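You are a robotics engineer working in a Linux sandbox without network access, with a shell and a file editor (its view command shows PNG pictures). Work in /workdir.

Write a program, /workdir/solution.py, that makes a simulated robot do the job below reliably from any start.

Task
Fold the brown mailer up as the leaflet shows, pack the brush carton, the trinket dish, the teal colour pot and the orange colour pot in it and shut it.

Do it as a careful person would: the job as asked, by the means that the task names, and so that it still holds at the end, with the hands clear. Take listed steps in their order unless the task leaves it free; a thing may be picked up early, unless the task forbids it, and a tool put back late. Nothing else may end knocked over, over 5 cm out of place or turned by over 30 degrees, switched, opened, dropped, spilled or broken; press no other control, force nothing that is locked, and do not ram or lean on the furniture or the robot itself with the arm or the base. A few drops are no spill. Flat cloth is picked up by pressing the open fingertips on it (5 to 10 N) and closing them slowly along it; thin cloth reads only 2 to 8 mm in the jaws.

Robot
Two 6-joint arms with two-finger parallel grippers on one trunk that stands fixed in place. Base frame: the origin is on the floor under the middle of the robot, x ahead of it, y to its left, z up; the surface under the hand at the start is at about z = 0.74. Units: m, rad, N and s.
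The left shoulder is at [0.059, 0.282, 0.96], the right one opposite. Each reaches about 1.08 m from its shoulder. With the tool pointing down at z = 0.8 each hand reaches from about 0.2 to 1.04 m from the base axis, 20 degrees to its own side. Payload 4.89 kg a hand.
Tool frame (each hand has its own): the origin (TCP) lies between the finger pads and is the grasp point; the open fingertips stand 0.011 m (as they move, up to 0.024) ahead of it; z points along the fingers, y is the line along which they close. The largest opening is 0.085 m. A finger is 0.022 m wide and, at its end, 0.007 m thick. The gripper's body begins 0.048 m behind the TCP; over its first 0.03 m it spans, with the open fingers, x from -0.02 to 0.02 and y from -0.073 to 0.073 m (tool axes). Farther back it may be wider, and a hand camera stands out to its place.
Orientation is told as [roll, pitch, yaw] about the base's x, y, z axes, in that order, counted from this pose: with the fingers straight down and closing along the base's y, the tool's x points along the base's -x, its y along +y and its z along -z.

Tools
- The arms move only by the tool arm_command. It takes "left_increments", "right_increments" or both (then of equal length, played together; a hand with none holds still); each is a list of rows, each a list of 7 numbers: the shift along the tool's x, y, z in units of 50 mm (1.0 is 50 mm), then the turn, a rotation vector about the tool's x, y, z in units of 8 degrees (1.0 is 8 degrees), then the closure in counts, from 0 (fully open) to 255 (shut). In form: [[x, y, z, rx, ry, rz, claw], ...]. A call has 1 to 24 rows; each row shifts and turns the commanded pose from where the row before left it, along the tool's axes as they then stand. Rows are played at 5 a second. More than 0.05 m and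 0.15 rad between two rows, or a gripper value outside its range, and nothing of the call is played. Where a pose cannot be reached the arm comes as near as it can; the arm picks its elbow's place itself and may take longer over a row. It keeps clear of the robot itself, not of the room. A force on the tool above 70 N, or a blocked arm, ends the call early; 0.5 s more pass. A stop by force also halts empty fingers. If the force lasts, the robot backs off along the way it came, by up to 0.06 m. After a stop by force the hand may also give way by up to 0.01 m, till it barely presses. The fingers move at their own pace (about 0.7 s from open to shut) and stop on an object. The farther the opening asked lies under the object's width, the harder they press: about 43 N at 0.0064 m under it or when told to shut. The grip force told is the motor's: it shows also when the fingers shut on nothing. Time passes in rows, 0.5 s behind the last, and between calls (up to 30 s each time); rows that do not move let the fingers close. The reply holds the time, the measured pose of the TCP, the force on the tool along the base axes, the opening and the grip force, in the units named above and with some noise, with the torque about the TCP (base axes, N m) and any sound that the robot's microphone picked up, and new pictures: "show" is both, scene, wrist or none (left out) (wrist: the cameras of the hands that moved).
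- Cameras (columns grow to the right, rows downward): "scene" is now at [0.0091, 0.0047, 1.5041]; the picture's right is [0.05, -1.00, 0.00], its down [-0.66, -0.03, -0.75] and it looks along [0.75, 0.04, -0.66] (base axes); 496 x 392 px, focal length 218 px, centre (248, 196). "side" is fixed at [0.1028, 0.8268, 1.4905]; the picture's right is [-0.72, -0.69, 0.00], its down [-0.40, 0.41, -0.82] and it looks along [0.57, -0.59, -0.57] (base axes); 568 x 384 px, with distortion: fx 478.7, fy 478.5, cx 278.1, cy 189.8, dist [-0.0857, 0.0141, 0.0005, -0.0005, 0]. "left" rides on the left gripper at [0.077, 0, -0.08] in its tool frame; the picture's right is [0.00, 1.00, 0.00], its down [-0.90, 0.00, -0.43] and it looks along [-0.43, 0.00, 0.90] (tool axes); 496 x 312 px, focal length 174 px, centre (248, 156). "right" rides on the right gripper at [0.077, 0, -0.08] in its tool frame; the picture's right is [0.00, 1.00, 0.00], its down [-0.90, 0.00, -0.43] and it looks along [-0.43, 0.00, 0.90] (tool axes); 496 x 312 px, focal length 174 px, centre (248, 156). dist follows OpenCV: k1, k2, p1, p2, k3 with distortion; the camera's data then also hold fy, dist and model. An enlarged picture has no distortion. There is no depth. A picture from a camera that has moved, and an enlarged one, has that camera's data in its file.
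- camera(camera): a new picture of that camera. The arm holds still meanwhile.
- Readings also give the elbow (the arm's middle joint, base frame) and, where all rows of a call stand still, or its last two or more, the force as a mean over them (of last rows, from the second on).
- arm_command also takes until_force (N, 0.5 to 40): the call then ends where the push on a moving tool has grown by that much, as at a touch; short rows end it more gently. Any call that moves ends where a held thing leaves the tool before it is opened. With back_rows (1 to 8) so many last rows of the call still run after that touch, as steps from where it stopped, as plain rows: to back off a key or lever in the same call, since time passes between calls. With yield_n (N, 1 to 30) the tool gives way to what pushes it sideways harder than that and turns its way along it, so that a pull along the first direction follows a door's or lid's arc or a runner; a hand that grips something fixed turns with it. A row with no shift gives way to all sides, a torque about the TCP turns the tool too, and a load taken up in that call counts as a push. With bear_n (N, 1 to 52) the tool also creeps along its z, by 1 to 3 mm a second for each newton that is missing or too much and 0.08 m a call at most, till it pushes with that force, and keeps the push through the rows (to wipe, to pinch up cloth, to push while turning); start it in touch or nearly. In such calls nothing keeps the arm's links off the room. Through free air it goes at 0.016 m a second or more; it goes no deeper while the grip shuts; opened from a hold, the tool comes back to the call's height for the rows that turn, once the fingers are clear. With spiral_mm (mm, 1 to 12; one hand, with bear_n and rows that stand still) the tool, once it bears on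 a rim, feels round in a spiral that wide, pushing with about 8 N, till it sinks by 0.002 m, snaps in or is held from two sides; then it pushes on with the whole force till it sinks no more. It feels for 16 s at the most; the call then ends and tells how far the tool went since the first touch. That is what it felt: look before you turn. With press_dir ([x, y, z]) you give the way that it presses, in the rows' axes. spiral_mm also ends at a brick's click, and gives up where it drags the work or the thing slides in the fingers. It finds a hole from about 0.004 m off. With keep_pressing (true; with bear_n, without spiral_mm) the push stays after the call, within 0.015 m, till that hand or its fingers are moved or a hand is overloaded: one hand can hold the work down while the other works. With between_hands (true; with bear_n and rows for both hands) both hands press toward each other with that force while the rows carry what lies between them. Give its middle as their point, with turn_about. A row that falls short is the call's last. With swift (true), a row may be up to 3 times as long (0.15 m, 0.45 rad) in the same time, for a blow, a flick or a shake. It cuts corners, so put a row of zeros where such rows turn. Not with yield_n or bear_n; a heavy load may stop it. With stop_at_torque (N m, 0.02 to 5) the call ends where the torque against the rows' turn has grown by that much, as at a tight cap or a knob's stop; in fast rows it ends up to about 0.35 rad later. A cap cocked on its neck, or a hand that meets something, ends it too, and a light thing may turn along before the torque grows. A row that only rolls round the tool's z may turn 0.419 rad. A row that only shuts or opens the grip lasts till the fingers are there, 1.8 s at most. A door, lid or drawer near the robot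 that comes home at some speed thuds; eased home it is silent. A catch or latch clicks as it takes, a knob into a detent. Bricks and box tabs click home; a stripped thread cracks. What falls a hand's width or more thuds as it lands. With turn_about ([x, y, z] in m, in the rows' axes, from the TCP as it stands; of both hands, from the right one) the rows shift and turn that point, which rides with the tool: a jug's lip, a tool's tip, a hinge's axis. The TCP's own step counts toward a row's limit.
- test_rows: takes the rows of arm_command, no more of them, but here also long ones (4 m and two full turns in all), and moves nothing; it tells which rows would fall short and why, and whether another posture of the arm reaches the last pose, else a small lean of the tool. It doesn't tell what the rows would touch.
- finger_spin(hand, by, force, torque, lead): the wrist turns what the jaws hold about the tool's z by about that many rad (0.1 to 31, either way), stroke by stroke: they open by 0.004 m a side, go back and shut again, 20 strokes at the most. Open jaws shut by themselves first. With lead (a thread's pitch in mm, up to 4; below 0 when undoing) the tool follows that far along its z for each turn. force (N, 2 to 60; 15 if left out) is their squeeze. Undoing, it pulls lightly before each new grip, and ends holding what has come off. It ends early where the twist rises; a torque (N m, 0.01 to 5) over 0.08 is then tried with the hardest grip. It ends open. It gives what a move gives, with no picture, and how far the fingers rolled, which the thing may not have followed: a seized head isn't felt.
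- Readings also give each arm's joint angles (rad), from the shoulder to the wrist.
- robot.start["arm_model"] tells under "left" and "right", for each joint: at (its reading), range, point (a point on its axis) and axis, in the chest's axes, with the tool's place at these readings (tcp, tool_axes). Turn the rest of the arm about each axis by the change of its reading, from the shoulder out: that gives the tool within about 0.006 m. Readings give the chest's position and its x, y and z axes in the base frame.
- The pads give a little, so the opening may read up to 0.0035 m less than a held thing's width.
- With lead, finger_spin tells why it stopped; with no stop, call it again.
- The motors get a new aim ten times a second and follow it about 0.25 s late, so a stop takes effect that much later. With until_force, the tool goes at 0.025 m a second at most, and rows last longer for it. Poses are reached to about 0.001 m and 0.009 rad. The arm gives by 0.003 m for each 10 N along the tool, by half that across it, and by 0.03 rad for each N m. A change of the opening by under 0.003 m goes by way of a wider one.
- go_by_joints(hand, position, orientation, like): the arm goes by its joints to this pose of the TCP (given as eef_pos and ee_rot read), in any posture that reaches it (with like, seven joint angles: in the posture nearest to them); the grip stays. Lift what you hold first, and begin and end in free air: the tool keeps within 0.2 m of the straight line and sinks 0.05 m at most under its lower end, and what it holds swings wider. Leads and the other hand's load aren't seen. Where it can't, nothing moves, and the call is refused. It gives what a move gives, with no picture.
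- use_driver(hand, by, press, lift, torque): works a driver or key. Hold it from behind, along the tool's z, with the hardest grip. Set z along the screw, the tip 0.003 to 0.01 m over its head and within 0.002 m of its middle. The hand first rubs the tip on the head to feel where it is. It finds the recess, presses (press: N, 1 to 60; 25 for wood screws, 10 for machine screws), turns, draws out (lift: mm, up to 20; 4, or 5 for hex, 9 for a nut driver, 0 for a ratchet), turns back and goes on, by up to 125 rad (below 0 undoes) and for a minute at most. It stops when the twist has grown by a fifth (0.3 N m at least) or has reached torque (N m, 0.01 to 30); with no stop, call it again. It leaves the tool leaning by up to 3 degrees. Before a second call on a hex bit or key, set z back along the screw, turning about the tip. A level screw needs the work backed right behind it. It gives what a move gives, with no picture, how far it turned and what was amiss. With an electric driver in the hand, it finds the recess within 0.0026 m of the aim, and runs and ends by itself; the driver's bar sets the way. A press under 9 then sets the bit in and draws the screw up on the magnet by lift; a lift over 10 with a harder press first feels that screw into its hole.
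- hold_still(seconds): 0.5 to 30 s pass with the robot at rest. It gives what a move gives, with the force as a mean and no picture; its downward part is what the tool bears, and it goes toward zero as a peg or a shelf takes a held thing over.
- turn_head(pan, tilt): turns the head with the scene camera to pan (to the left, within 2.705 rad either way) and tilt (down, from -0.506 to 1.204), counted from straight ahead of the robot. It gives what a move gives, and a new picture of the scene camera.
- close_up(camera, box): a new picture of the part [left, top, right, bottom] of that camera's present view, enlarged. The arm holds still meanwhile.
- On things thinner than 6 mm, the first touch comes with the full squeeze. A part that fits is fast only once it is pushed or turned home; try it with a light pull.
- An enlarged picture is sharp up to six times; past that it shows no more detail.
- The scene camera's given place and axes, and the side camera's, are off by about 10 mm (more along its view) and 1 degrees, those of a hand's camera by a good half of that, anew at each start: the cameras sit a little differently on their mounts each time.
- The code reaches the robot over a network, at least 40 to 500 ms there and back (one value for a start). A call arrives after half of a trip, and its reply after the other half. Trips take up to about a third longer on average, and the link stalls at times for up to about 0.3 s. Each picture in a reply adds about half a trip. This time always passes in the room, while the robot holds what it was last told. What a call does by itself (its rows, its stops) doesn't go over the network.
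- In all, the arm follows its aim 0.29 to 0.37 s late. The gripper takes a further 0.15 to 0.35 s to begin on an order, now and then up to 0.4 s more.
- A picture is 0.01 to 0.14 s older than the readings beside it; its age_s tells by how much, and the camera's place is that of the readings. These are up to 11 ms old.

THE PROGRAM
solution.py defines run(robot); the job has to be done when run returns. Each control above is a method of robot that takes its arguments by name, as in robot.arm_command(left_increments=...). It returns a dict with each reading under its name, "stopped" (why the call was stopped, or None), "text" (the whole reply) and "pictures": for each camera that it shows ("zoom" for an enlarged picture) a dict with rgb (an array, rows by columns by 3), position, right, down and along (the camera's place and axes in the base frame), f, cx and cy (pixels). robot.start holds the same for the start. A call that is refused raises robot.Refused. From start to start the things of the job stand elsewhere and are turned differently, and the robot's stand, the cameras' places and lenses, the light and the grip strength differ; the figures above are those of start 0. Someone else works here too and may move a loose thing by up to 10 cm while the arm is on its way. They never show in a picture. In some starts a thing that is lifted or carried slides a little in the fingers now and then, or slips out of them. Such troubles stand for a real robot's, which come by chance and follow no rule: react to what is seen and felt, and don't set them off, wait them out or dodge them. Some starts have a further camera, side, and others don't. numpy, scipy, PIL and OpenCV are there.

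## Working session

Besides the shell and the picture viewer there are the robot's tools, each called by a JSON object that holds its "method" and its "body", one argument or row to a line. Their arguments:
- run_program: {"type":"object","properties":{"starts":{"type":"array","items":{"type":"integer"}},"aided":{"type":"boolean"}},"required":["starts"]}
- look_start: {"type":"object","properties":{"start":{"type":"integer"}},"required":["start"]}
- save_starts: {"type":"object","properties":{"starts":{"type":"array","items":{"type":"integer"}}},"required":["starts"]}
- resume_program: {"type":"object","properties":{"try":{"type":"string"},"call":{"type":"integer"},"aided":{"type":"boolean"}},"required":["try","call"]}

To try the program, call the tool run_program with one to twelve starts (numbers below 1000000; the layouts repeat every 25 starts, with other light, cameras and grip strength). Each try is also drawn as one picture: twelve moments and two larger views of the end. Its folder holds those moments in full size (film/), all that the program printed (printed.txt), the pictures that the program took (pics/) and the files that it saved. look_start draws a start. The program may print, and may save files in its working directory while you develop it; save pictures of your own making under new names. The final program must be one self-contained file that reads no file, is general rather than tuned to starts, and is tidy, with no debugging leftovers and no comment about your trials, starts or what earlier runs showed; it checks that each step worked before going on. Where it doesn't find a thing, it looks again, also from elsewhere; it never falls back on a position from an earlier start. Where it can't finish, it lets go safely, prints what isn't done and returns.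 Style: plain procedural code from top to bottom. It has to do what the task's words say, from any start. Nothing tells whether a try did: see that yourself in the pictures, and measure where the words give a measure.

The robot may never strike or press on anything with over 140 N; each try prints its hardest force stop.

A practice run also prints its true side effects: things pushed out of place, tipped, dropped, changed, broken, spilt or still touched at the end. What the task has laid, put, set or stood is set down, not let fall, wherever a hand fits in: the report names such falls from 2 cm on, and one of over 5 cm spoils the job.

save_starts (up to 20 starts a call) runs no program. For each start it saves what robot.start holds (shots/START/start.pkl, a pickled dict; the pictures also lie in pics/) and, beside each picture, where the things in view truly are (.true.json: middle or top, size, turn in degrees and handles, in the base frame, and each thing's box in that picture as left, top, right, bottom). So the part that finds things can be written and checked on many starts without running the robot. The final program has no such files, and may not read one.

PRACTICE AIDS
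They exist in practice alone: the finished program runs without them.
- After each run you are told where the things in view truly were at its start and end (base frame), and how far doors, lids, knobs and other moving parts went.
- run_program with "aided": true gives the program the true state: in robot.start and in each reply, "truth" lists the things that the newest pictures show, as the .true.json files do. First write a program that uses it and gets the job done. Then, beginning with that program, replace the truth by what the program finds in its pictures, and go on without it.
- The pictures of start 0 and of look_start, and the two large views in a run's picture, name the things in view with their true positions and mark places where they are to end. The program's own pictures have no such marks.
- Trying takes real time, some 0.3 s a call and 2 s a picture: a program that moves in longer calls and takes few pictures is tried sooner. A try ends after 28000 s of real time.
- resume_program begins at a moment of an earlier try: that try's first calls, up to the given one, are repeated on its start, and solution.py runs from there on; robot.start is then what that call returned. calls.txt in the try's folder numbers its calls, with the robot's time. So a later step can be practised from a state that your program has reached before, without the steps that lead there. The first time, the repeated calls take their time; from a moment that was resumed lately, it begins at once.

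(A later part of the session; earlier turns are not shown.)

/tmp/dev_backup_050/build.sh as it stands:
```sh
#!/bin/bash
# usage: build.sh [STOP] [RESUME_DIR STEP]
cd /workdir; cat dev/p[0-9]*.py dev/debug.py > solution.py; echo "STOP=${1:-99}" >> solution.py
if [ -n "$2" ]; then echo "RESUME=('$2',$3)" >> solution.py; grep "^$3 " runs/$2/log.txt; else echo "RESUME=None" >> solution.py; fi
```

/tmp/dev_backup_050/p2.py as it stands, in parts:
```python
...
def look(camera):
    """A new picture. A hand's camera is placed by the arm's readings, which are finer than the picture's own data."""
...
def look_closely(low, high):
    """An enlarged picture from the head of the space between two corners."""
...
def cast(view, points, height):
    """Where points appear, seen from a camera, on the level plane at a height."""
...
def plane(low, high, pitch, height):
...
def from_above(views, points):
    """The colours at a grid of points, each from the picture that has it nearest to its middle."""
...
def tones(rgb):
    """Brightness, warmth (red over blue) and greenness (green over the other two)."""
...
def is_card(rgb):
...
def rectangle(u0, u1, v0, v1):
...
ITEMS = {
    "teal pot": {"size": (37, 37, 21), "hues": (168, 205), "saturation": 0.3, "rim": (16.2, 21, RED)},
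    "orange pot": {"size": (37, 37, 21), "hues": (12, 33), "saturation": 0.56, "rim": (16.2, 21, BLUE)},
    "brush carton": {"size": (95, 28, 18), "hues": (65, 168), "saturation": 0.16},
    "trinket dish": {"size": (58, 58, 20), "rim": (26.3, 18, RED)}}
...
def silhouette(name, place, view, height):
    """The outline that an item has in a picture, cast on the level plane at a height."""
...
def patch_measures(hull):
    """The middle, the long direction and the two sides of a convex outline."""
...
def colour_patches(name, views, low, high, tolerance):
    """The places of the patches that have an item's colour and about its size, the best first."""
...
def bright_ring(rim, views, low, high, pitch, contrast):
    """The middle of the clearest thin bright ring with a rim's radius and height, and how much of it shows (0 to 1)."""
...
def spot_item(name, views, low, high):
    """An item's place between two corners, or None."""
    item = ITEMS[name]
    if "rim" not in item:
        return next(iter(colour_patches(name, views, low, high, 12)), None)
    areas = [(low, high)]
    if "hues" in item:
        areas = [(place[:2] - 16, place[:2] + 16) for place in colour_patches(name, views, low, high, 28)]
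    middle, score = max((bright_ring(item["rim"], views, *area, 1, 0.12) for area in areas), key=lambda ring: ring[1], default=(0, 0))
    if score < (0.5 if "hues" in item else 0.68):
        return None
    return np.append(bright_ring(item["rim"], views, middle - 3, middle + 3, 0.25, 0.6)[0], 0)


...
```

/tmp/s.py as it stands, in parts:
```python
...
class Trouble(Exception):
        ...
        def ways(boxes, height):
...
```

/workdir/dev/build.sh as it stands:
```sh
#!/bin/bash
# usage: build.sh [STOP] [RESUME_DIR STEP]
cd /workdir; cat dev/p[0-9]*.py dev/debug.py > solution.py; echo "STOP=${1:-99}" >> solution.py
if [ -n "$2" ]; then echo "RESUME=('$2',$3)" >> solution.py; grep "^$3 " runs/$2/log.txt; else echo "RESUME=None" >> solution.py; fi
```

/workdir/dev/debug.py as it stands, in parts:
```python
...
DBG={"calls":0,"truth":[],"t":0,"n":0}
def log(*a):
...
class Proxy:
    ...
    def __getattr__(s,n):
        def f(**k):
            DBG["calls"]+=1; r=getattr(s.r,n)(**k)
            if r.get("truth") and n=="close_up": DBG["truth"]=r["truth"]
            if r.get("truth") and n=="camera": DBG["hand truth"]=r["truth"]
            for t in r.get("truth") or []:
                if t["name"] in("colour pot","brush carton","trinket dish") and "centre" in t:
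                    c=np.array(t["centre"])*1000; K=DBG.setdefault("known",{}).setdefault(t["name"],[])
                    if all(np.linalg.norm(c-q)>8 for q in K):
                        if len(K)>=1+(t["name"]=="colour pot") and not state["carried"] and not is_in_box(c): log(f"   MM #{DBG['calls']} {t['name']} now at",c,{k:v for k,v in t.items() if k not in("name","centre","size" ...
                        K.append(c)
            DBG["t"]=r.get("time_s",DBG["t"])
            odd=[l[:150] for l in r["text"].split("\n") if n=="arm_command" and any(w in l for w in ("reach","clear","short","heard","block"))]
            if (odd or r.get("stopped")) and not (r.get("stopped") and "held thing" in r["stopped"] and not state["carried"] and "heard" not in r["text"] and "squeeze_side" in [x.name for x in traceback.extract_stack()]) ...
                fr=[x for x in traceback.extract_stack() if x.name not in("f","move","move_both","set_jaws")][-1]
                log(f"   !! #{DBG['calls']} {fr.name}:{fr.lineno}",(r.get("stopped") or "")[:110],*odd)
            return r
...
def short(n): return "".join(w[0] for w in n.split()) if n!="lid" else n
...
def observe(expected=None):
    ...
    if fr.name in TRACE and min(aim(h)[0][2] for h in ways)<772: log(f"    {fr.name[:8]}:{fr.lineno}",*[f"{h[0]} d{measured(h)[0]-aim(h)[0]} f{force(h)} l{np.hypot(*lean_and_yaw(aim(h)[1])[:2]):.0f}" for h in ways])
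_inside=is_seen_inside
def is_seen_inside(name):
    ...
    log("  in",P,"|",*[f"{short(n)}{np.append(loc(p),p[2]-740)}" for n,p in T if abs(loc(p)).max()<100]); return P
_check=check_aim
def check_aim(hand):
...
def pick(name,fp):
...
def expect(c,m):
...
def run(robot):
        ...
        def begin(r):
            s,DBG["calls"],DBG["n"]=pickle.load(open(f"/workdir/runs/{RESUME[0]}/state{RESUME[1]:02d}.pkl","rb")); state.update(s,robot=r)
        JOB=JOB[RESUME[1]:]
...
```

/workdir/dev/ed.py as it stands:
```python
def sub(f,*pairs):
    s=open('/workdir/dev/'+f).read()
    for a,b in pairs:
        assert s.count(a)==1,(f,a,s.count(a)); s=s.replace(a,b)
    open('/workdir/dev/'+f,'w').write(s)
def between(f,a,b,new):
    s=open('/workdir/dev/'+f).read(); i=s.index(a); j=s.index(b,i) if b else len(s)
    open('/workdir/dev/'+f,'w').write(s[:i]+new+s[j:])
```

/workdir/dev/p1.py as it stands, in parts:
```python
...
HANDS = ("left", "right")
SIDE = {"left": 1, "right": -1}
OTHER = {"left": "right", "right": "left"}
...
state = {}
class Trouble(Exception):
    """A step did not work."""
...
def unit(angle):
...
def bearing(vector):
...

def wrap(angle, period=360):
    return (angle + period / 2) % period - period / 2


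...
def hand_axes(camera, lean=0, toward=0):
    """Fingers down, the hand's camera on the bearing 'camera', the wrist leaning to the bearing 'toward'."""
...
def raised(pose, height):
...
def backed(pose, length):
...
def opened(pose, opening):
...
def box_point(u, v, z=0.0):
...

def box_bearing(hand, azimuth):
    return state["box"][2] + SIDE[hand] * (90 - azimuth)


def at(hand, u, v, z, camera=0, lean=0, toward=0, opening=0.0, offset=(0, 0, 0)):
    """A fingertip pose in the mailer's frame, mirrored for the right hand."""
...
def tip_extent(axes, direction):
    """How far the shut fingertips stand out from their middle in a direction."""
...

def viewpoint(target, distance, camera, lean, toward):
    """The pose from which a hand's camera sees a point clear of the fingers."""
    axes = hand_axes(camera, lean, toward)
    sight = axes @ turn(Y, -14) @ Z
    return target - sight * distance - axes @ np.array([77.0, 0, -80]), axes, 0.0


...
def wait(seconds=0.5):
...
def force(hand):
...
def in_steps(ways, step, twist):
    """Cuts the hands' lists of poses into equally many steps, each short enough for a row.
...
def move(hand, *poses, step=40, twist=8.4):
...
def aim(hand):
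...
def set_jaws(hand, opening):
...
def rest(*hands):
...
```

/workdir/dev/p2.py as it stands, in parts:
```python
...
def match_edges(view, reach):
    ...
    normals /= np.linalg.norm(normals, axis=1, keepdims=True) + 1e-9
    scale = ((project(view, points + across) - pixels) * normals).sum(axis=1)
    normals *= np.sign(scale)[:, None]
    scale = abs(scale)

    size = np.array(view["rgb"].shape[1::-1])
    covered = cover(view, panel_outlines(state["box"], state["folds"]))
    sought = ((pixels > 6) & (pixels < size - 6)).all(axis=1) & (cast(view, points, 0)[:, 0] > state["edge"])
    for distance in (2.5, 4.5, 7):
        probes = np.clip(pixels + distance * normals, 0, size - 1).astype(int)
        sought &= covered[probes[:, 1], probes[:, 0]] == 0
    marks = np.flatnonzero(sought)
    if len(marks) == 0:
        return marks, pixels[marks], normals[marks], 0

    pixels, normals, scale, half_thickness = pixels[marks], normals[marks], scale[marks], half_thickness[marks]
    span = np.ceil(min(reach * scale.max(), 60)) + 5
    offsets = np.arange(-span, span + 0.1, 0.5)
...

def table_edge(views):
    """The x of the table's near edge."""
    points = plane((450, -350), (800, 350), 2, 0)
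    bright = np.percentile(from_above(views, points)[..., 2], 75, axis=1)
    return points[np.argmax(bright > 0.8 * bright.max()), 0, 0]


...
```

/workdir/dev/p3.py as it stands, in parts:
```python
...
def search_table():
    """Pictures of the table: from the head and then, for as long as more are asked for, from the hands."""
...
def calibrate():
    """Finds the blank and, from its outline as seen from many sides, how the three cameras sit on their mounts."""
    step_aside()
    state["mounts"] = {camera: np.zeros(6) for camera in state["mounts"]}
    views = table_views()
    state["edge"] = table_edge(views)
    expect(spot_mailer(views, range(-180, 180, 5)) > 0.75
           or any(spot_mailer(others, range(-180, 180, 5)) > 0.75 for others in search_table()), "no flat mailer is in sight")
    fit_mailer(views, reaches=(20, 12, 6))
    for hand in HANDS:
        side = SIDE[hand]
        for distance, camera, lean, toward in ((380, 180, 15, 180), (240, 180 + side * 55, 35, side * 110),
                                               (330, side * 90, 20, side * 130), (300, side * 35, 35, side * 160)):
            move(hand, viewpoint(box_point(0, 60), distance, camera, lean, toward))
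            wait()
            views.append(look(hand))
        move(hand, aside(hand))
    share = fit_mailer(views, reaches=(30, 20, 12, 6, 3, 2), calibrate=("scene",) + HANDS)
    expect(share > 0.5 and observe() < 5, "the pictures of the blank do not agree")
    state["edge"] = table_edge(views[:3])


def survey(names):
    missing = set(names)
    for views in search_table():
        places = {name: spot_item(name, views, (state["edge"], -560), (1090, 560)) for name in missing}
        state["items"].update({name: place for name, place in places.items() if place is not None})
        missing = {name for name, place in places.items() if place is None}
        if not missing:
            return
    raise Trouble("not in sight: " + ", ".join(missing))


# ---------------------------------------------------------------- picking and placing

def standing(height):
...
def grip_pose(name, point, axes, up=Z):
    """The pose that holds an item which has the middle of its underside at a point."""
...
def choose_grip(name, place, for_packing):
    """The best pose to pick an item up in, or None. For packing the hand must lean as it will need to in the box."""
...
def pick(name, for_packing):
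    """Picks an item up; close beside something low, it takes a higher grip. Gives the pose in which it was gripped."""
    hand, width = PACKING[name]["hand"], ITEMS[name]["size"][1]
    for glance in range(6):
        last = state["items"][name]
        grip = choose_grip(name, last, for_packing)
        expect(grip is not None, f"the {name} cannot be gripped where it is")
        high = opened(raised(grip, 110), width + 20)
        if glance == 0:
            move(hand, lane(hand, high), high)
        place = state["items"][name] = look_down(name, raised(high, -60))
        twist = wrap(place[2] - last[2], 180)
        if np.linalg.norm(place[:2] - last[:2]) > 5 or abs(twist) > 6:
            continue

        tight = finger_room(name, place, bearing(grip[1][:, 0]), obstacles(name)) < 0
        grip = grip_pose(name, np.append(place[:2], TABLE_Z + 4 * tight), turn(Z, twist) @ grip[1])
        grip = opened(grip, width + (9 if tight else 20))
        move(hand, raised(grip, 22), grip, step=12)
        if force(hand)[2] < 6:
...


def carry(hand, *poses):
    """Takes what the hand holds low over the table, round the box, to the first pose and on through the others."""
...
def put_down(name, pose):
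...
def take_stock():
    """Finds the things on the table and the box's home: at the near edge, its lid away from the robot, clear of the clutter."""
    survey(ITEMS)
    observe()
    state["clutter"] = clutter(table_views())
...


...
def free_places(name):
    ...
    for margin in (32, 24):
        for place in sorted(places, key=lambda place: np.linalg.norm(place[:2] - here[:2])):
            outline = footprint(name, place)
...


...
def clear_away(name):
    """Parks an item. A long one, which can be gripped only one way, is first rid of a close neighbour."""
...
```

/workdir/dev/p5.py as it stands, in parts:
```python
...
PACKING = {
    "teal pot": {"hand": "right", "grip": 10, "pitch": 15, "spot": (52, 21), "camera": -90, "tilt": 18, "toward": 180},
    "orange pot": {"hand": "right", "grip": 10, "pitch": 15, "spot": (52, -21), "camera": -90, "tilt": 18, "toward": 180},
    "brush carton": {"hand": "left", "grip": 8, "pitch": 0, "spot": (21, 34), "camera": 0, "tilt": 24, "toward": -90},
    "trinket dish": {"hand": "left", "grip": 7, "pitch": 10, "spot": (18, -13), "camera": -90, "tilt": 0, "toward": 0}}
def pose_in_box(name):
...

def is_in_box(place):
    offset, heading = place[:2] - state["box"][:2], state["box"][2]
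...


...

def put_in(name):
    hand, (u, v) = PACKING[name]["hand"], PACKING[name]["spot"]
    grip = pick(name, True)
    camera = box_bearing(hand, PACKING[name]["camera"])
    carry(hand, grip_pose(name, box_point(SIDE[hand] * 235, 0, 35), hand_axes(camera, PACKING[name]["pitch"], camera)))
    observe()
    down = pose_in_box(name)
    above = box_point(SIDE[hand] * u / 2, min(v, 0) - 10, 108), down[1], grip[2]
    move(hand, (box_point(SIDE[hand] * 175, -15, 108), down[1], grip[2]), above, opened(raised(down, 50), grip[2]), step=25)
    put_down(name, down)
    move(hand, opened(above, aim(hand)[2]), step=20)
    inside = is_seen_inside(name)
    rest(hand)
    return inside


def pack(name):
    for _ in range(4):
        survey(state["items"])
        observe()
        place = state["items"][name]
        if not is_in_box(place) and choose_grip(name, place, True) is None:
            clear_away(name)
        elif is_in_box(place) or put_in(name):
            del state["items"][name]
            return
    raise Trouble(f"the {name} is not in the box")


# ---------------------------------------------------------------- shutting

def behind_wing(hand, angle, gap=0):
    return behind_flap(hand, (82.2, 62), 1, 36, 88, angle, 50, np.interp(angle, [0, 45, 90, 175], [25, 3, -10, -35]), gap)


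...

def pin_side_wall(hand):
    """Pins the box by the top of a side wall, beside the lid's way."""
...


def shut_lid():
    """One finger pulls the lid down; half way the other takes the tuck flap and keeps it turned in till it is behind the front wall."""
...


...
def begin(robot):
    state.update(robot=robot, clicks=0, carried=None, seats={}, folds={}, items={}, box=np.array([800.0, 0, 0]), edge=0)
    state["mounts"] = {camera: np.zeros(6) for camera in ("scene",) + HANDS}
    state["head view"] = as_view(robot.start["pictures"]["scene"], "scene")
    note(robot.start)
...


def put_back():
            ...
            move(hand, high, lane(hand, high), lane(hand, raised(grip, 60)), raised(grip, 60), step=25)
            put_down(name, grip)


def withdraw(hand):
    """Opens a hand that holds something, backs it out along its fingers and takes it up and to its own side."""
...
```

```bash
cd /workdir && python3 - <<'E'
import sys; sys.path.insert(0,'dev')
from ed import *
s=open('dev/p5.py').read()
i=s.index('def pin_side_wall'); j=s.index('def shut_lid'); pin=s[i:j]; open('dev/p5.py','w').write(s[:i]+s[j:])
between('p5.py','def is_in_box(place):','# ---------------------------------------------------------------- shutting','''def put_in(name):
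    hand, (u, v) = PACKING[name]["hand"], PACKING[name]["spot"]
    grip = pick(name, True)
    state["last packed"] = name
    camera = box_bearing(hand, PACKING[name]["camera"])
    carry(hand, grip_pose(name, box_point(SIDE[hand] * 235, 0, 35), hand_axes(camera, PACKING[name]["pitch"], camera)))
    observe()
    down = pose_in_box(name)
    above = box_point(SIDE[hand] * u / 2, min(v, 0) - 10, 108), down[1], grip[2]
    move(hand, (box_point(SIDE[hand] * 175, -15, 108), down[1], grip[2]), above, opened(raised(down, 50), grip[2]), step=25)
    put_down(name, down)
    move(hand, opened(above, aim(hand)[2]), step=20)


def look_inside(hand, names):
    """The places of those of the named items that are in the box. One that shows from neither side may be lying askew."""
    places, views, middle = {}, [], state["box"][:2]
    for u, v in ((70, -28), (110, -65)):
        if len(places) < len(names):
            move(hand, at(hand, u, v, 130, 180, 20, 0))
            wait()
            views.append(look(hand))
        for name in names:
            place = None if name in places else spot_item(name, views[-1:], middle - (65, 130), middle + (65, 130))
            if place is not None and (abs(in_box_frame(place)) < (88, 56)).all() and all(distance(place, other) > 12 for other in places.values()):
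                places[name] = place
    rest(hand)
    for name in names:
        if name not in places:
            places.update({name: place for place in stray_patches(views[0], places)[:1]})
    return places


'''+pin+'''def slide_to_spot(name, place):
    """Drags an item in the box under a fingertip; a long one is squared up against the back wall."""
    def on_top(u, v, z):
        lean = np.array([-u / 6, -(v + 20) / 2.8])
        pose = at(hand, u, v, z, -90, np.linalg.norm(lean), bearing(lean))
        return raised(pose, tip_extent(pose[1], Z))

    hand, (length, width, _) = PACKING[name]["hand"], ITEMS[name]["size"]
    start, goal = in_box_frame(place) * (SIDE[hand], 1), np.add(PACKING[name]["spot"], (0, 8 * (length > width)))
    pin_side_wall(OTHER[hand])
    move(hand, at(hand, 150, -25, 150, -90), on_top(*start, 130), on_top(*start, 70))
    z = 62
    for u, v in np.linspace(start, goal, 2 + int(distance(start, goal) / 6)):
        move(hand, on_top(u, v, z), step=6)
        while force(hand)[2] < 4 and z > 2:
            z -= 2
            move(hand, on_top(u, v, z))
    move(hand, on_top(*goal, z + 10), on_top(*goal, 130), at(hand, 150, -25, 150, -90))
    move(OTHER[hand], backed(aim(OTHER[hand]), 60))
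    rest(*HANDS)


def off_its_spot(name, place):
    """How far an item in the box, or an end of a long one, lies from where it belongs."""
    length, width, _ = ITEMS[name]["size"]
    offset = in_box_frame(place) * (SIDE[PACKING[name]["hand"]], 1) - PACKING[name]["spot"]
    return max(np.linalg.norm(offset), (length - width) * abs(unit(place[2] - state["box"][2])[0]) * 0.7)


def is_stowed(name):
    """Looks for an item in the box. If it has fallen in, it and any that it has shifted are slid to their spots."""
    names = [other for other in PACKING if other == name or other not in state["items"]]
    for tolerance in range(11, 21, 2):
        places = look_inside(PACKING[name]["hand"], names)
        astray = [other for other in names if other in places and off_its_spot(other, places[other]) > tolerance]
        if not astray:
            return name in places
        observe()
        slide_to_spot(astray[-1], places[astray[-1]])
    raise Trouble("the things in the box do not lie in order")


def pack(name):
    for _ in range(4):
        if state["last packed"] == name and is_stowed(name):
            del state["items"][name]
            return
        survey(state["items"])
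        observe()
        if choose_grip(name, state["items"][name], True) is None:
            clear_away(name)
        else:
            put_in(name)
    raise Trouble(f"the {name} is not in the box")


''')
sub('p5.py',('''    state["head view"]''','''    state["last packed"] = None
    state["head view"]'''))
sub('p1.py',('''def wrap(angle''','''def distance(one, other):
    """How far two places lie apart on the table."""
    return np.linalg.norm(one[:2] - other[:2])


def wrap(angle'''),('''def box_bearing(''','''def in_box_frame(place):
    """(u, v) of a place on the table."""
    offset, heading = place[:2] - state["box"][:2], state["box"][2]
    return np.array([offset @ unit(heading + 90), offset @ unit(heading)])


def box_bearing('''),('def viewpoint(target, distance, camera','def viewpoint(target, length, camera'),('sight * distance','sight * length'))
sub('p2.py',('''    for distance in (2.5, 4.5, 7):
        probes = np.clip(pixels + distance * normals''','''    for offset in (2.5, 4.5, 7):
        probes = np.clip(pixels + offset * normals'''),('''def table_edge(views):''','''def stray_patches(view, places):
    """The middles of the patches in the open box that are neither card nor one of the items with known places, the largest first."""
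    def filled(outline):
        return cv2.fillPoly(np.zeros(points.shape[:2], np.uint8), [np.int32((outline - points[0, 0, :2])[:, ::-1])], 1)

    points = plane(state["box"][:2] - 140, state["box"][:2] + 140, 1, 20)
    rgb = from_above([view], points)
    stray = filled(cast(view, np.array([box_point(u, v, 54) for u, v in rectangle(-82, 82, -54, 54)]), 20))
    stray &= ~is_card(rgb) & ((tones(rgb)[0] > 0.3) | (tones(rgb)[1] < 0.25))
    for name, place in places.items():
        stray &= 1 - cv2.dilate(filled(silhouette(name, place, view, 20)[:, 0]), np.ones((5, 5), np.uint8))
    stray = cv2.morphologyEx(cv2.morphologyEx(stray, cv2.MORPH_CLOSE, np.ones((3, 3), np.uint8)), cv2.MORPH_OPEN, np.ones((11, 11), np.uint8))
    contours = sorted(cv2.findContours(stray, cv2.RETR_EXTERNAL, cv2.CHAIN_APPROX_SIMPLE)[0], key=cv2.contourArea, reverse=True)
    return [patch_measures(cv2.convexHull(np.float32(contour[..., ::-1] + points[0, 0, :2])))[0]
            for contour in contours if cv2.contourArea(contour) > 350]


def table_edge(views):'''))
sub('p3.py',('''        for distance, camera, lean''','''        for length, camera, lean'''),('''box_point(0, 60), distance,''','''box_point(0, 60), length,'''),('np.linalg.norm(place[:2] - last[:2]) > 5','distance(place, last) > 5'),('np.linalg.norm(place[:2] - here[:2])','distance(place, here)'))
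between('debug.py','_inside=is_seen_inside','_check=check_aim','''_inside=look_inside
def truth_in():
    T=[(t["name"],np.array(t["centre"])*1000,t) for t in DBG.get("hand truth",[]) if "centre" in t and t["name"] in("colour pot","brush carton","trinket dish")]
    return " ".join(f"{short(n)}{np.append(in_box_frame(p),p[2]-740).round().astype(int)}"+(f"t{t.get('tilt')}" if t.get("tilt") else "")+(f"y{wrap(t['yaw']-state['box'][2]-90,180):.0f}" if n[0]=="b" else "") for n,p,t in T if abs(in_box_frame(p)).max()<200)
def look_inside(hand,names):
    P=_inside(hand,names); log("  in",*[f"{short(n)}{in_box_frame(p).round().astype(int)}" for n,p in P.items()],"|",truth_in()); return P
_stray=stray_patches
def stray_patches(view,places):
    P=_stray(view,places); log("   SS stray",[in_box_frame(p).round() for p in P]); return P
_slide=slide_to_spot
def slide_to_spot(name,place):
    log("   SS slide",name,f"#{DBG['calls']}"); _slide(name,place)
DROP={}
_mb2=move_both
def move_both(ways,step=40,twist=8.4):
    st=[x.name for x in traceback.extract_stack() if x.name not in("move","move_both","set_jaws")]
    if st[-1]=="put_in" and state["carried"] and DROP.get(state["carried"][0]) and len(list(ways.values())[0])==3:
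        name=state["carried"][0]; u=DROP[name].pop(0); h=PACKING[name]["hand"]; S=in_steps(ways,step,twist)[h]
        k=min(range(len(S)),key=lambda k:abs(SIDE[h]*in_box_frame(S[k][0]+S[k][1][:,2]*20)[0]-u))
        _mb2({h:S[:max(1,k-1)]+[opened(p,ITEMS[name]["size"][1]+8) for p in S[max(1,k-1):k+2]]},26,9); state["carried"]=None
        set_jaws(h,ITEMS[name]["size"][1]-8); log("   DD dropped",name,u); raise Trouble("dropped")
    _mb2(ways,step,twist)
''')
sub('debug.py',("not is_in_box(c)","abs(in_box_frame(c)).max()>90"),('''state.update(s,robot=r)''','''state.update(s,robot=r); state.setdefault("last packed",None)'''),('''if x.name not in("f","move","move_both","set_jaws")][-1]''','''if x.name not in("f","move","move_both","set_jaws","<genexpr>")][-1]'''))
sub('sum.py',("'   PP',","'   PP','   SS','   DD',"))
E
cat >> dev/t31.py <<'E'
    P={}
    for n in PACKING:
        p=spot_item(n,[v],state['box'][:2]-(65,130),state['box'][:2]+(65,130))
        if p is not None: P[n]=p
    print('    ',len(P),stray_patches(v,P),*[f"{n[:2]}{off_its_spot(n,P[n]):.0f}:"+str([distance(q,P[n]).round(1) for q in stray_patches(v,{k:x for k,x in P.items() if k!=n})]).replace('np.float64','') for n in P])
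E
python3 dev/t31.py | grep "^   "; grep -n "distance" dev/p[0-9].py | grep -v "distance(" 
```

```text
     4 [] te3:[(0.3)] or1:[(0.4)] br1:[(2.3)] tr2:[(2.6)]
     4 [] te5:[(0.7)] or3:[(0.6)] br8:[(2.8)] tr4:[(0.2)]
     4 [] te1:[(0.7)] or1:[(0.7)] br4:[(2.1)] tr2:[(1.9)]
     4 [] te3:[(0.9)] or2:[(0.5)] br5:[(2.7)] tr2:[(1.1)]
     4 [] te4:[(0.7)] or2:[(0.4)] br1:[(2.4)] tr3:[(0.3)]
     4 [] te2:[(0.5)] or3:[(3.0)] br5:[(1.9)] tr3:[(3.1)]
     4 [] te5:[(1.1)] or3:[(2.1)] br4:[(2.5)] tr2:[(1.4)]
     4 [] te3:[(1.1)] or2:[(0.4)] br5:[(2.3)] tr1:[(2.2)]
     4 [] te2:[(0.8)] or3:[(0.3)] br52:[(13.6)] tr0:[(1.4)]
     4 [] te4:[(1.4)] or4:[(1.3)] br6:[(2.4)] tr2:[(1.6)]
     4 [] te1:[(0.5)] or2:[(0.5)] br4:[(2.4)] tr2:[(2.2)]
     3 [array([641.76800871, -45.8089523 ,  90.        ])] te6:[(0.6), (42.9)] br1:[(2.4), (86.3)] tr2:[(0.7), (68.1)]
     4 [] te4:[(0.1)] or3:[(0.2)] br3:[(2.3)] tr2:[(2.7)]
```

```bash
cd /workdir && dev/build.sh 14 061_start16 10; echo "MAXFAIL=9; DROP={'teal pot':[55],'orange pot':[80],'brush carton':[65],'trinket dish':[50]}" >> solution.py
```

```text
10 pack('teal pot',) #329 t512
```

{"method": "resume_program", "body": {
  "try": "061_start16",
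  "call": 329,
  "aided": true
}}

```text
start 16: the program ran to its end; ended at 627 s after 95 calls; force stops 0; side effects: kit teal was dropped, not set down; colour pot was let fall 6 cm into its place; picture: runs/065_start16/film.png
truly, at the start (base frame, m): brown mailer middle [0.704, -0.083, 0.741], turned -89.0 degrees; brush carton middle [0.694, 0.261, 0.749], turned -156.0 degrees; brown mailer inside top [0.708, -0.083, 0.742], turned -89.0 degrees; trinket dish middle [0.912, 0.156, 0.75], turned 25.0 degrees; colour pot middle [0.976, -0.249, 0.75], turned -16.0 degrees; colour pot middle [0.851, -0.302, 0.75], turned 145.0 degrees; letter d block middle [0.68, 0.405, 0.76], turned 94.0 degrees; letter a block middle [0.74, 0.405, 0.76], turned -85.0 degrees; letter e block middle [0.68, 0.455, 0.76], turned -93.0 degrees; brown mailer left inner wall middle [0.701, 0.093, 0.741], turned to 0.0 degrees (shut 90.0, open 0.0); brass thumb nut middle [0.83, 0.315, 0.746], turned -90.0 degrees; letter m block middle [0.74, 0.455, 0.76], turned -92.0 degrees; brown mailer left wall top middle [0.701, 0.064, 0.741], turned to 0.0 degrees (shut 90.0, open 0.0); letter h block middle [0.68, 0.505, 0.76], turned -87.0 degrees; brown mailer left front ear middle [0.62, 0.028, 0.741], turned to -0.0 degrees (shut 90.0, open 0.0); brown mailer left outer wall middle [0.702, 0.035, 0.741], turned to -0.0 degrees (shut 90.0, open 0.0)
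truly, at the end (base frame, m): brown mailer middle [0.662, -0.04, 0.741], turned -89.0 degrees; brush carton middle [0.694, 0.261, 0.749], turned -156.0 degrees; brown mailer inside top [0.666, -0.04, 0.742], turned -89.0 degrees; trinket dish middle [0.912, 0.156, 0.75], turned 25.0 degrees; colour pot middle [0.659, -0.249, 0.75], turned 22.0 degrees; colour pot middle [0.851, -0.302, 0.75], turned 145.0 degrees; letter d block middle [0.68, 0.405, 0.76], turned 94.0 degrees; letter e block middle [0.68, 0.455, 0.76], turned -93.0 degrees; letter h block middle [0.68, 0.505, 0.76], turned -87.0 degrees; letter a block middle [0.68, 0.555, 0.76], turned -94.0 degrees; type tray middle [0.71, 0.505, 0.745], turned -90.0 degrees; pouring collar middle [0.69, -0.55, 0.746], turned -90.0 degrees; letter a block middle [0.74, 0.405, 0.76], turned -85.0 degrees; letter m block middle [0.74, 0.455, 0.76], turned -92.0 degrees; letter k block middle [0.74, 0.505, 0.76], turned -86.0 degrees; letter d block middle [0.74, 0.555, 0.76], turned 87.0 degrees
truly, parts that move: brown mailer left inner wall turns from 90 (shut) to 0 (open) degrees: 0 at the start, 0 to 97.3 on the way, 90.4 at the end; brown mailer left wall top turns from 90 (shut) to 0 (open) degrees: 0 at the start, 0 to 96.5 on the way, 88.8 at the end; brown mailer left front ear turns from 90 (shut) to 0 (open) degrees: -0 at the start, -46.9 to 164.1 on the way, 89.4 at the end; brown mailer left outer wall turns from 90 (shut) to 0 (open) degrees: -0 at the start, -0.2 to 91.7 on the way, 89.5 at the end; brown mailer front wall turns from 90 (shut) to 0 (open) degrees: 0 at the start, 0 to 157.4 on the way, 85.4 at the end; brown mailer right front ear turns from 90 (shut) to 0 (open) degrees: -0 at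 the start, -46.9 to 164.3 on the way, 89.5 at the end; brown mailer right outer wall turns from 90 (shut) to 0 (open) degrees: 0 at the start, -0.1 to 91.4 on the way, 89.5 at the end; brown mailer back wall turns from 90 (shut) to 0 (open) degrees: -0 at the start, -0.1 to 155.8 on the way, 85.4 at the end
pack: dropped
pack: the teal pot is not where it was
pack: the teal pot is not where it was
pack: the teal pot is not where it was
Not done: pack teal pot; pack orange pot; pack brush carton; pack trinket dish; fold wing left; fold wing right; fold tuck flap; shut lid; press lid; step aside
```

```bash
cd /workdir; cat > dev/pk.sh <<'E'
grep -v "^  o\|trim\|XX\|  pick" /workdir/runs/$1/log.txt | sed -e 's/  */ /g' -e "s/'foot_top_z.*//" -e 's/; the commanded.*//' | cut -c1-170
E
sh dev/pk.sh 065_start16
```

```text
10 pack('teal pot',) #329 t0
 DD dropped teal pot 55
 TT dropped
10 pack('teal pot',) #352 t544
 SS stray []
 in | 
 TT the teal pot is not where it was
10 pack('teal pot',) #376 t572
 SS stray []
 in | 
 TT the teal pot is not where it was
10 pack('teal pot',) #400 t600
 SS stray []
 in | 
 TT the teal pot is not where it was
end 626.8
```

```bash
cd /workdir && cat runs/065_start16/log.txt | cut -c1-150 | head -20; ls runs/065_start16/pics | grep png | tail -32 | tr '\n' ' '; python3 - <<'E'
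import cv2,glob,numpy as np
f=sorted(glob.glob('/workdir/runs/065_start16/pics/*_right.png'))[-2:]+sorted(glob.glob('/workdir/runs/065_start16/pics/*_right.png'))[-5:-4]
cv2.imwrite('/workdir/view/m.png',np.hstack([cv2.imread(x) for x in f]))
E
```

```text
10 pack('teal pot',) #329 t0
  o34 #336 pack s0.92 [662.7 -40.4   0.5] e[ 0.7 -0.4 -0.5]
   pick teal pot [ 975.2 -249.4    0. ] cam 180 z31 w37.1
  o35 #345 put_in s0.87 [662.5 -40.3   0.5] e[ 0.5 -0.  -0.1]
   DD dropped teal pot 55
   TT dropped
10 pack('teal pot',) #352 t544
   SS stray []
  in | 
  o36 #366 pack s0.92 [662.6 -40.3   0.5] e[ 0.6 -0.3 -0.5]
   TT the teal pot is not where it was
10 pack('teal pot',) #376 t572
   SS stray []
  in | 
  o37 #390 pack s0.85 [662.4 -40.5   0.6] e[ 0.4 -0.5 -0.4]
   TT the teal pot is not where it was
10 pack('teal pot',) #400 t600
   SS stray []
  in | 
  o38 #414 pack s0.93 [662.6 -40.4   0.5] e[ 0.6 -0.4 -0.5]
390_left.png 391_right.png 402_right.png 405_right.png 408_zoom.png 409_zoom.png 410_zoom.png 411_zoom.png 412_left.png 413_right.png 416_right.png 418_right.png 426_right.png 430_right.png 433_zoom.png 434_zoom.png 435_zoom.png 436_zoom.png 437_left.png 438_right.png 441_right.png 443_right.png 451_right.png 454_right.png 458_zoom.png 459_zoom.png 460_zoom.png 461_zoom.png 462_left.png 463_right.png 466_right.png 468_right.png 
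```

View /workdir/view/m.png

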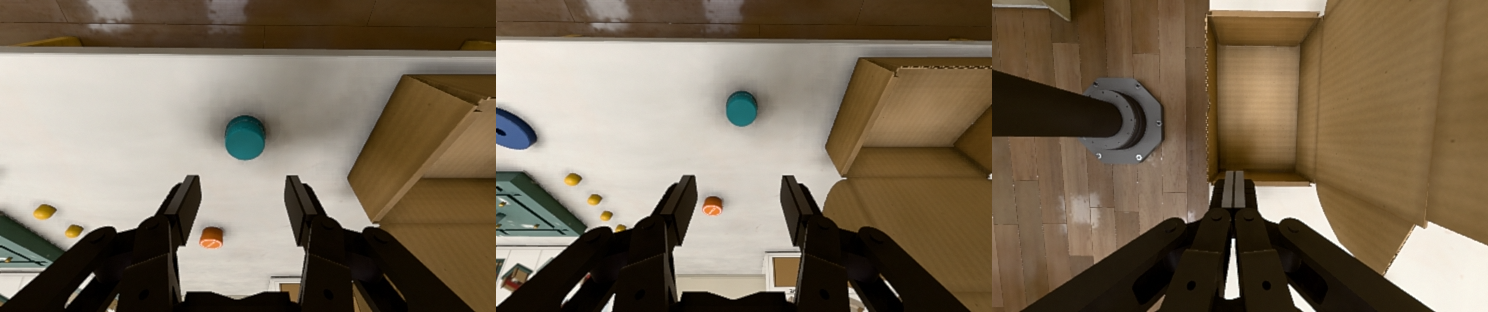

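```bash
cd /workdir && python3 - <<'E'
import sys; sys.path.insert(0,'dev')
from ed import *
between('p5.py','def pack(name):','# ---------------------------------------------------------------- shutting','''def pack(name):
    for _ in range(4):
        missing = survey(state["items"])
        observe()
        if name not in missing and not is_in_box(state["items"][name]):
            if choose_grip(name, state["items"][name], True) is None:
                clear_away(name)
                continue
            put_in(name)
        if is_stowed(name):
            del state["items"][name]
            return
    raise Trouble(f"the {name} is not in the box")


''')
sub('p5.py',('''    state["last packed"] = None
''',''),('''    state["last packed"] = name
''',''),('carried=None, seats','carried=None, slipped=set(), seats'),('''            put_down(name, grip)
''','''            put_down(name, grip)
        else:
            state["slipped"].add(name)
'''),('''(abs(in_box_frame(place)) < (88, 56)).all() and''','is_in_box(place) and'),('''def look_inside(''','''def is_in_box(place):
    return (abs(in_box_frame(place)) < (90, 58)).all()


def look_inside('''))
between('p3.py','def survey(names):','# ---------------------------------------------------------------- picking','''def survey(names):
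    """Brings the items' places up to date. Gives the names of those that are not in sight."""
    missing = list(names)
    for views in search_table():
        places = {name: spot_item(name, views, (state["edge"], -560), (1090, 560)) for name in missing}
        state["items"].update({name: place for name, place in places.items() if place is not None})
        missing = [name for name, place in places.items() if place is None]
        if not missing:
            break
    return missing


''')
sub('p3.py',('''    survey(ITEMS)
''','''    missing = survey(ITEMS)
    expect(not missing, "not in sight: " + ", ".join(missing))
'''))
sub('p2.py',('''    if score < (0.5 if "hues" in item else 0.68):
        return None
    return np.append(bright_ring(item["rim"], views, middle - 3, middle + 3, 0.25, 0.6)[0], 0)''','''    if score > (0.5 if "hues" in item else 0.68):
        return np.append(bright_ring(item["rim"], views, middle - 3, middle + 3, 0.25, 0.6)[0], 0)
    if "hues" in item and name in state["slipped"]:
        return next((place * (1, 1, 0) for place in colour_patches(name, views, low, high, 7)), None)
    return None'''),('''"""An item's place between two corners, or None."""''','''"""An item's place between two corners, or None. A pot that has slipped may lie with its white rim down."""'''))
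between('debug.py','        k=min(range(len(S))','    _mb2(ways,step,twist)','''        S=in_steps({h:list(ways.values())[0][:2]},5,twist)[h]; k=min(range(len(S)),key=lambda k:abs(SIDE[h]*in_box_frame(S[k][0]+S[k][1][:,2]*20)[0]-u))
        _mb2({h:S[:k+1][::-4][::-1]},26,9); c,state["carried"]=state["carried"],None; set_jaws(h,ITEMS[name]["size"][1]+6); wait(); state["carried"]=c
        set_jaws(h,ITEMS[name]["size"][1]-8); look_closely((state["edge"],-350,740),(900,350,800)); DBG["hand truth"]=DBG["truth"]; log("   DD dropped",name,u,"|",truth_in()); raise Trouble("dropped")
''')
sub('debug.py',('state.setdefault("last packed",None)','state.setdefault("slipped",set())'),("in_box_frame(p)).max()<200","in_box_frame(p)).max()<260"))
E
dev/build.sh 14 061_start16 10; echo "MAXFAIL=9; DROP={'teal pot':[60],'orange pot':[80],'brush carton':[65],'trinket dish':[50]}" >> solution.py
```

```text
10 pack('teal pot',) #329 t512
```

{"method": "resume_program", "body": {
  "try": "061_start16",
  "call": 329,
  "aided": true
}}

```text
start 16: the program ran to its end; ended at 1295 s after 664 calls; force stops 0; side effects: kit dish was dropped, not set down; kit teal was dropped, not set down; kit orange was dropped, not set down; brush carton was let fall 3 cm into its place; trinket dish was let fall 7 cm into its place; colour pot was let fall 7 cm into its place; picture: runs/066_start16/film.png
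truly, at the start (base frame, m): brown mailer middle [0.704, -0.083, 0.741], turned -89.0 degrees; brush carton middle [0.694, 0.261, 0.749], turned -156.0 degrees; brown mailer inside top [0.708, -0.083, 0.742], turned -89.0 degrees; trinket dish middle [0.912, 0.156, 0.75], turned 25.0 degrees; colour pot middle [0.976, -0.249, 0.75], turned -16.0 degrees; colour pot middle [0.851, -0.302, 0.75], turned 145.0 degrees; letter d block middle [0.68, 0.405, 0.76], turned 94.0 degrees; letter a block middle [0.74, 0.405, 0.76], turned -85.0 degrees; letter e block middle [0.68, 0.455, 0.76], turned -93.0 degrees; brown mailer left inner wall middle [0.701, 0.093, 0.741], turned to 0.0 degrees (shut 90.0, open 0.0); brass thumb nut middle [0.83, 0.315, 0.746], turned -90.0 degrees; letter m block middle [0.74, 0.455, 0.76], turned -92.0 degrees; brown mailer left wall top middle [0.701, 0.064, 0.741], turned to 0.0 degrees (shut 90.0, open 0.0); letter h block middle [0.68, 0.505, 0.76], turned -87.0 degrees; brown mailer left front ear middle [0.62, 0.028, 0.741], turned to -0.0 degrees (shut 90.0, open 0.0); brown mailer left outer wall middle [0.702, 0.035, 0.741], turned to -0.0 degrees (shut 90.0, open 0.0)
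truly, at the end (base frame, m): brown mailer middle [0.673, -0.039, 0.741], turned -88.0 degrees; brush carton middle [0.703, -0.018, 0.751], turned 87.0 degrees; brown mailer inside top [0.677, -0.039, 0.742], turned -88.0 degrees; trinket dish middle [0.661, -0.021, 0.752], turned 29.0 degrees; colour pot middle [0.695, -0.091, 0.752], turned -13.0 degrees; colour pot middle [0.652, -0.089, 0.752], turned -131.0 degrees; brown mailer left lid wing middle [0.735, 0.065, 0.852], turned to 0.5 degrees (shut 90.0, open 0.0); brown mailer right lid wing middle [0.741, -0.14, 0.852], turned to 0.1 degrees (shut 90.0, open 0.0); brown mailer left wall top middle [0.671, 0.049, 0.795], turned to 89.1 degrees (shut 90.0, open 0.0); brown mailer right wall top middle [0.676, -0.128, 0.795], turned to 88.1 degrees (shut 90.0, open 0.0); brown mailer right outer wall middle [0.676, -0.13, 0.768], turned to 89.5 degrees (shut 90.0, open 0.0); brown mailer right front ear middle [0.642, -0.129, 0.768], turned to 89.4 degrees (shut 90.0, open 0.0); brown mailer left outer wall middle [0.671, 0.052, 0.768], turned to 89.5 degrees (shut 90.0, open 0.0); brown mailer left front ear middle [0.637, 0.048, 0.768], turned to 89.4 degrees (shut 90.0, open 0.0); brown mailer right inner wall middle [0.676, -0.125, 0.769], turned to 91.1 degrees (shut 90.0, open 0.0); brown mailer left inner wall middle [0.671, 0.046, 0.769], turned to 90.1 degrees (shut 90.0, open 0.0)
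truly, parts that move: brown mailer left inner wall turns from 90 (shut) to 0 (open) degrees: 0 at the start, 0 to 90.4 on the way, 90.1 at the end; brown mailer left wall top turns from 90 (shut) to 0 (open) degrees: 0 at the start, 0 to 89.1 on the way, 89.1 at the end; brown mailer left front ear turns from 90 (shut) to 0 (open) degrees: -0 at the start, -0 to 91 on the way, 89.4 at the end; brown mailer left outer wall turns from 90 (shut) to 0 (open) degrees: -0 at the start, -0 to 90.5 on the way, 89.5 at the end; brown mailer right lid wing turns from 90 (shut) to 0 (open) degrees: 0.1 at the start, 0.1 to 0.1 on the way, 0.1 at the end; brown mailer left lid wing turns from 90 (shut) to 0 (open) degrees: 0.7 at the start, 0.5 to 0.7 on the way, 0.5 at the end; brown mailer right wall top turns from 90 (shut) to 0 (open) degrees: 87.5 at the start, 87.2 to 88.1 on the way, 88.1 at the end; brown mailer right outer wall turns from 90 (shut) to 0 (open) degrees: 89.5 at the start, 89.5 to 90.5 on the way, 89.5 at the end
pack: dropped
pack: dropped
pack: dropped
pack: the things in the box do not lie in order
pack: dropped
```

```bash
cd /workdir; sh dev/pk.sh 066_start16
```

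```text
10 pack('teal pot',) #329 t0
 DD dropped teal pot 60 | td[194 251 10] cp[-47 -6 12]
 TT dropped
10 pack('teal pot',) #355 t546
 in tp[-46 -6] | td[194 251 10] cp[-46 -6 12]
 SS slide teal pot #369
 in tp[-53 21] | td[194 252 10] cp[-53 20 12]
11 pack('orange pot',) #412 t613
 DD dropped orange pot 80 | td[195 250 10] cp[-52 19 12] cp[-49 -24 12]t180
 TT dropped
11 pack('orange pot',) #438 t645
 in tp[-53 20] op[-50 -23] | td[195 250 10] cp[-52 19 12] cp[-49 -24 12]t180
12 pack('brush carton',) #456 t669
 DD dropped brush carton 65 | bc[58 -2 41]t44y-1 td[195 250 10] cp[-52 19 12] cp[-49 -24 12]t180
 TT dropped
12 pack('brush carton',) #482 t702
 SS stray [array([-50., -23.])]
 in tp[-53 20] bc[69 5] op[-50 -23] | bc[58 -2 41]t44y-1 td[195 250 10] cp[-52 19 12] cp[-49 -24 12]t180
 SS slide brush carton #499
 SS stray [array([-50., -21.])]
 in tp[-53 22] bc[65 0] op[-50 -21] | bc[57 -7 41]t43y1 td[195 250 10] cp[-52 22 12] cp[-49 -21 12]t180
 SS slide brush carton #563
 SS stray [array([-50., -21.])]
 in tp[-53 22] bc[60 -7] op[-50 -21] | bc[ 53 -11 40]t40y0 td[194 249 10] cp[-53 22 12] cp[-49 -21 12]t180
 SS slide brush carton #628
 SS stray [array([-49., -21.])]
 in tp[-53 22] bc[ 54 -14] op[-49 -21] | bc[ 48 -17 38]t37y1 td[193 249 10] cp[-52 21 12] cp[-49 -22 12]t180
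 SS slide brush carton #693
 SS stray [array([-50., -21.])]
 in tp[-53 22] bc[ 50 -13] op[-50 -21] | bc[ 43 -16 37]t35y1 td[192 248 10] cp[-52 22 12] cp[-50 -21 12]t180
 SS slide brush carton #757
 TT the things in the box do not lie in order
12 pack('brush carton',) #815 t1083
 in tp[-53 20] op[-52 -23] bc[ 41 -16] | bc[ 36 -19 11]y-0 td[190 245 10] cp[-53 19 12] cp[-50 -24 12]t180
 SS slide brush carton #836
 SS stray [array([-49., -22.])]
 in tp[-53 22] bc[23 26] op[-49 -22] | bc[23 26 11]y-2 td[190 246 10] cp[-53 21 12] cp[-50 -22 12]t180
13 pack('trinket dish',) #891 t1171
 DD dropped trinket dish 50 | bc[23 24 11]y-2 td[ 50 -18 12] cp[-53 19 12] cp[-50 -24 12]t180
 TT dropped
13 pack('trinket dish',) #917 t1204
 SS stray [array([-50., -23.])]
 in tp[-53 20] bc[22 25] td[ 50 -18] op[-50 -23] | bc[23 24 11]y-2 td[ 50 -18 12] cp[-53 19 12] cp[-50 -24 12]t180
 SS slide trinket dish #938
 SS stray [array([-50., -22.])]
 in tp[-53 22] bc[21 33] td[ 18 -11] op[-50 -22] | bc[21 31 11]y-4 td[ 19 -11 12] cp[-52 21 12] cp[-49 -22 12]t180
14 fold_wing('left',) #993 t1295
end 1295.2
```

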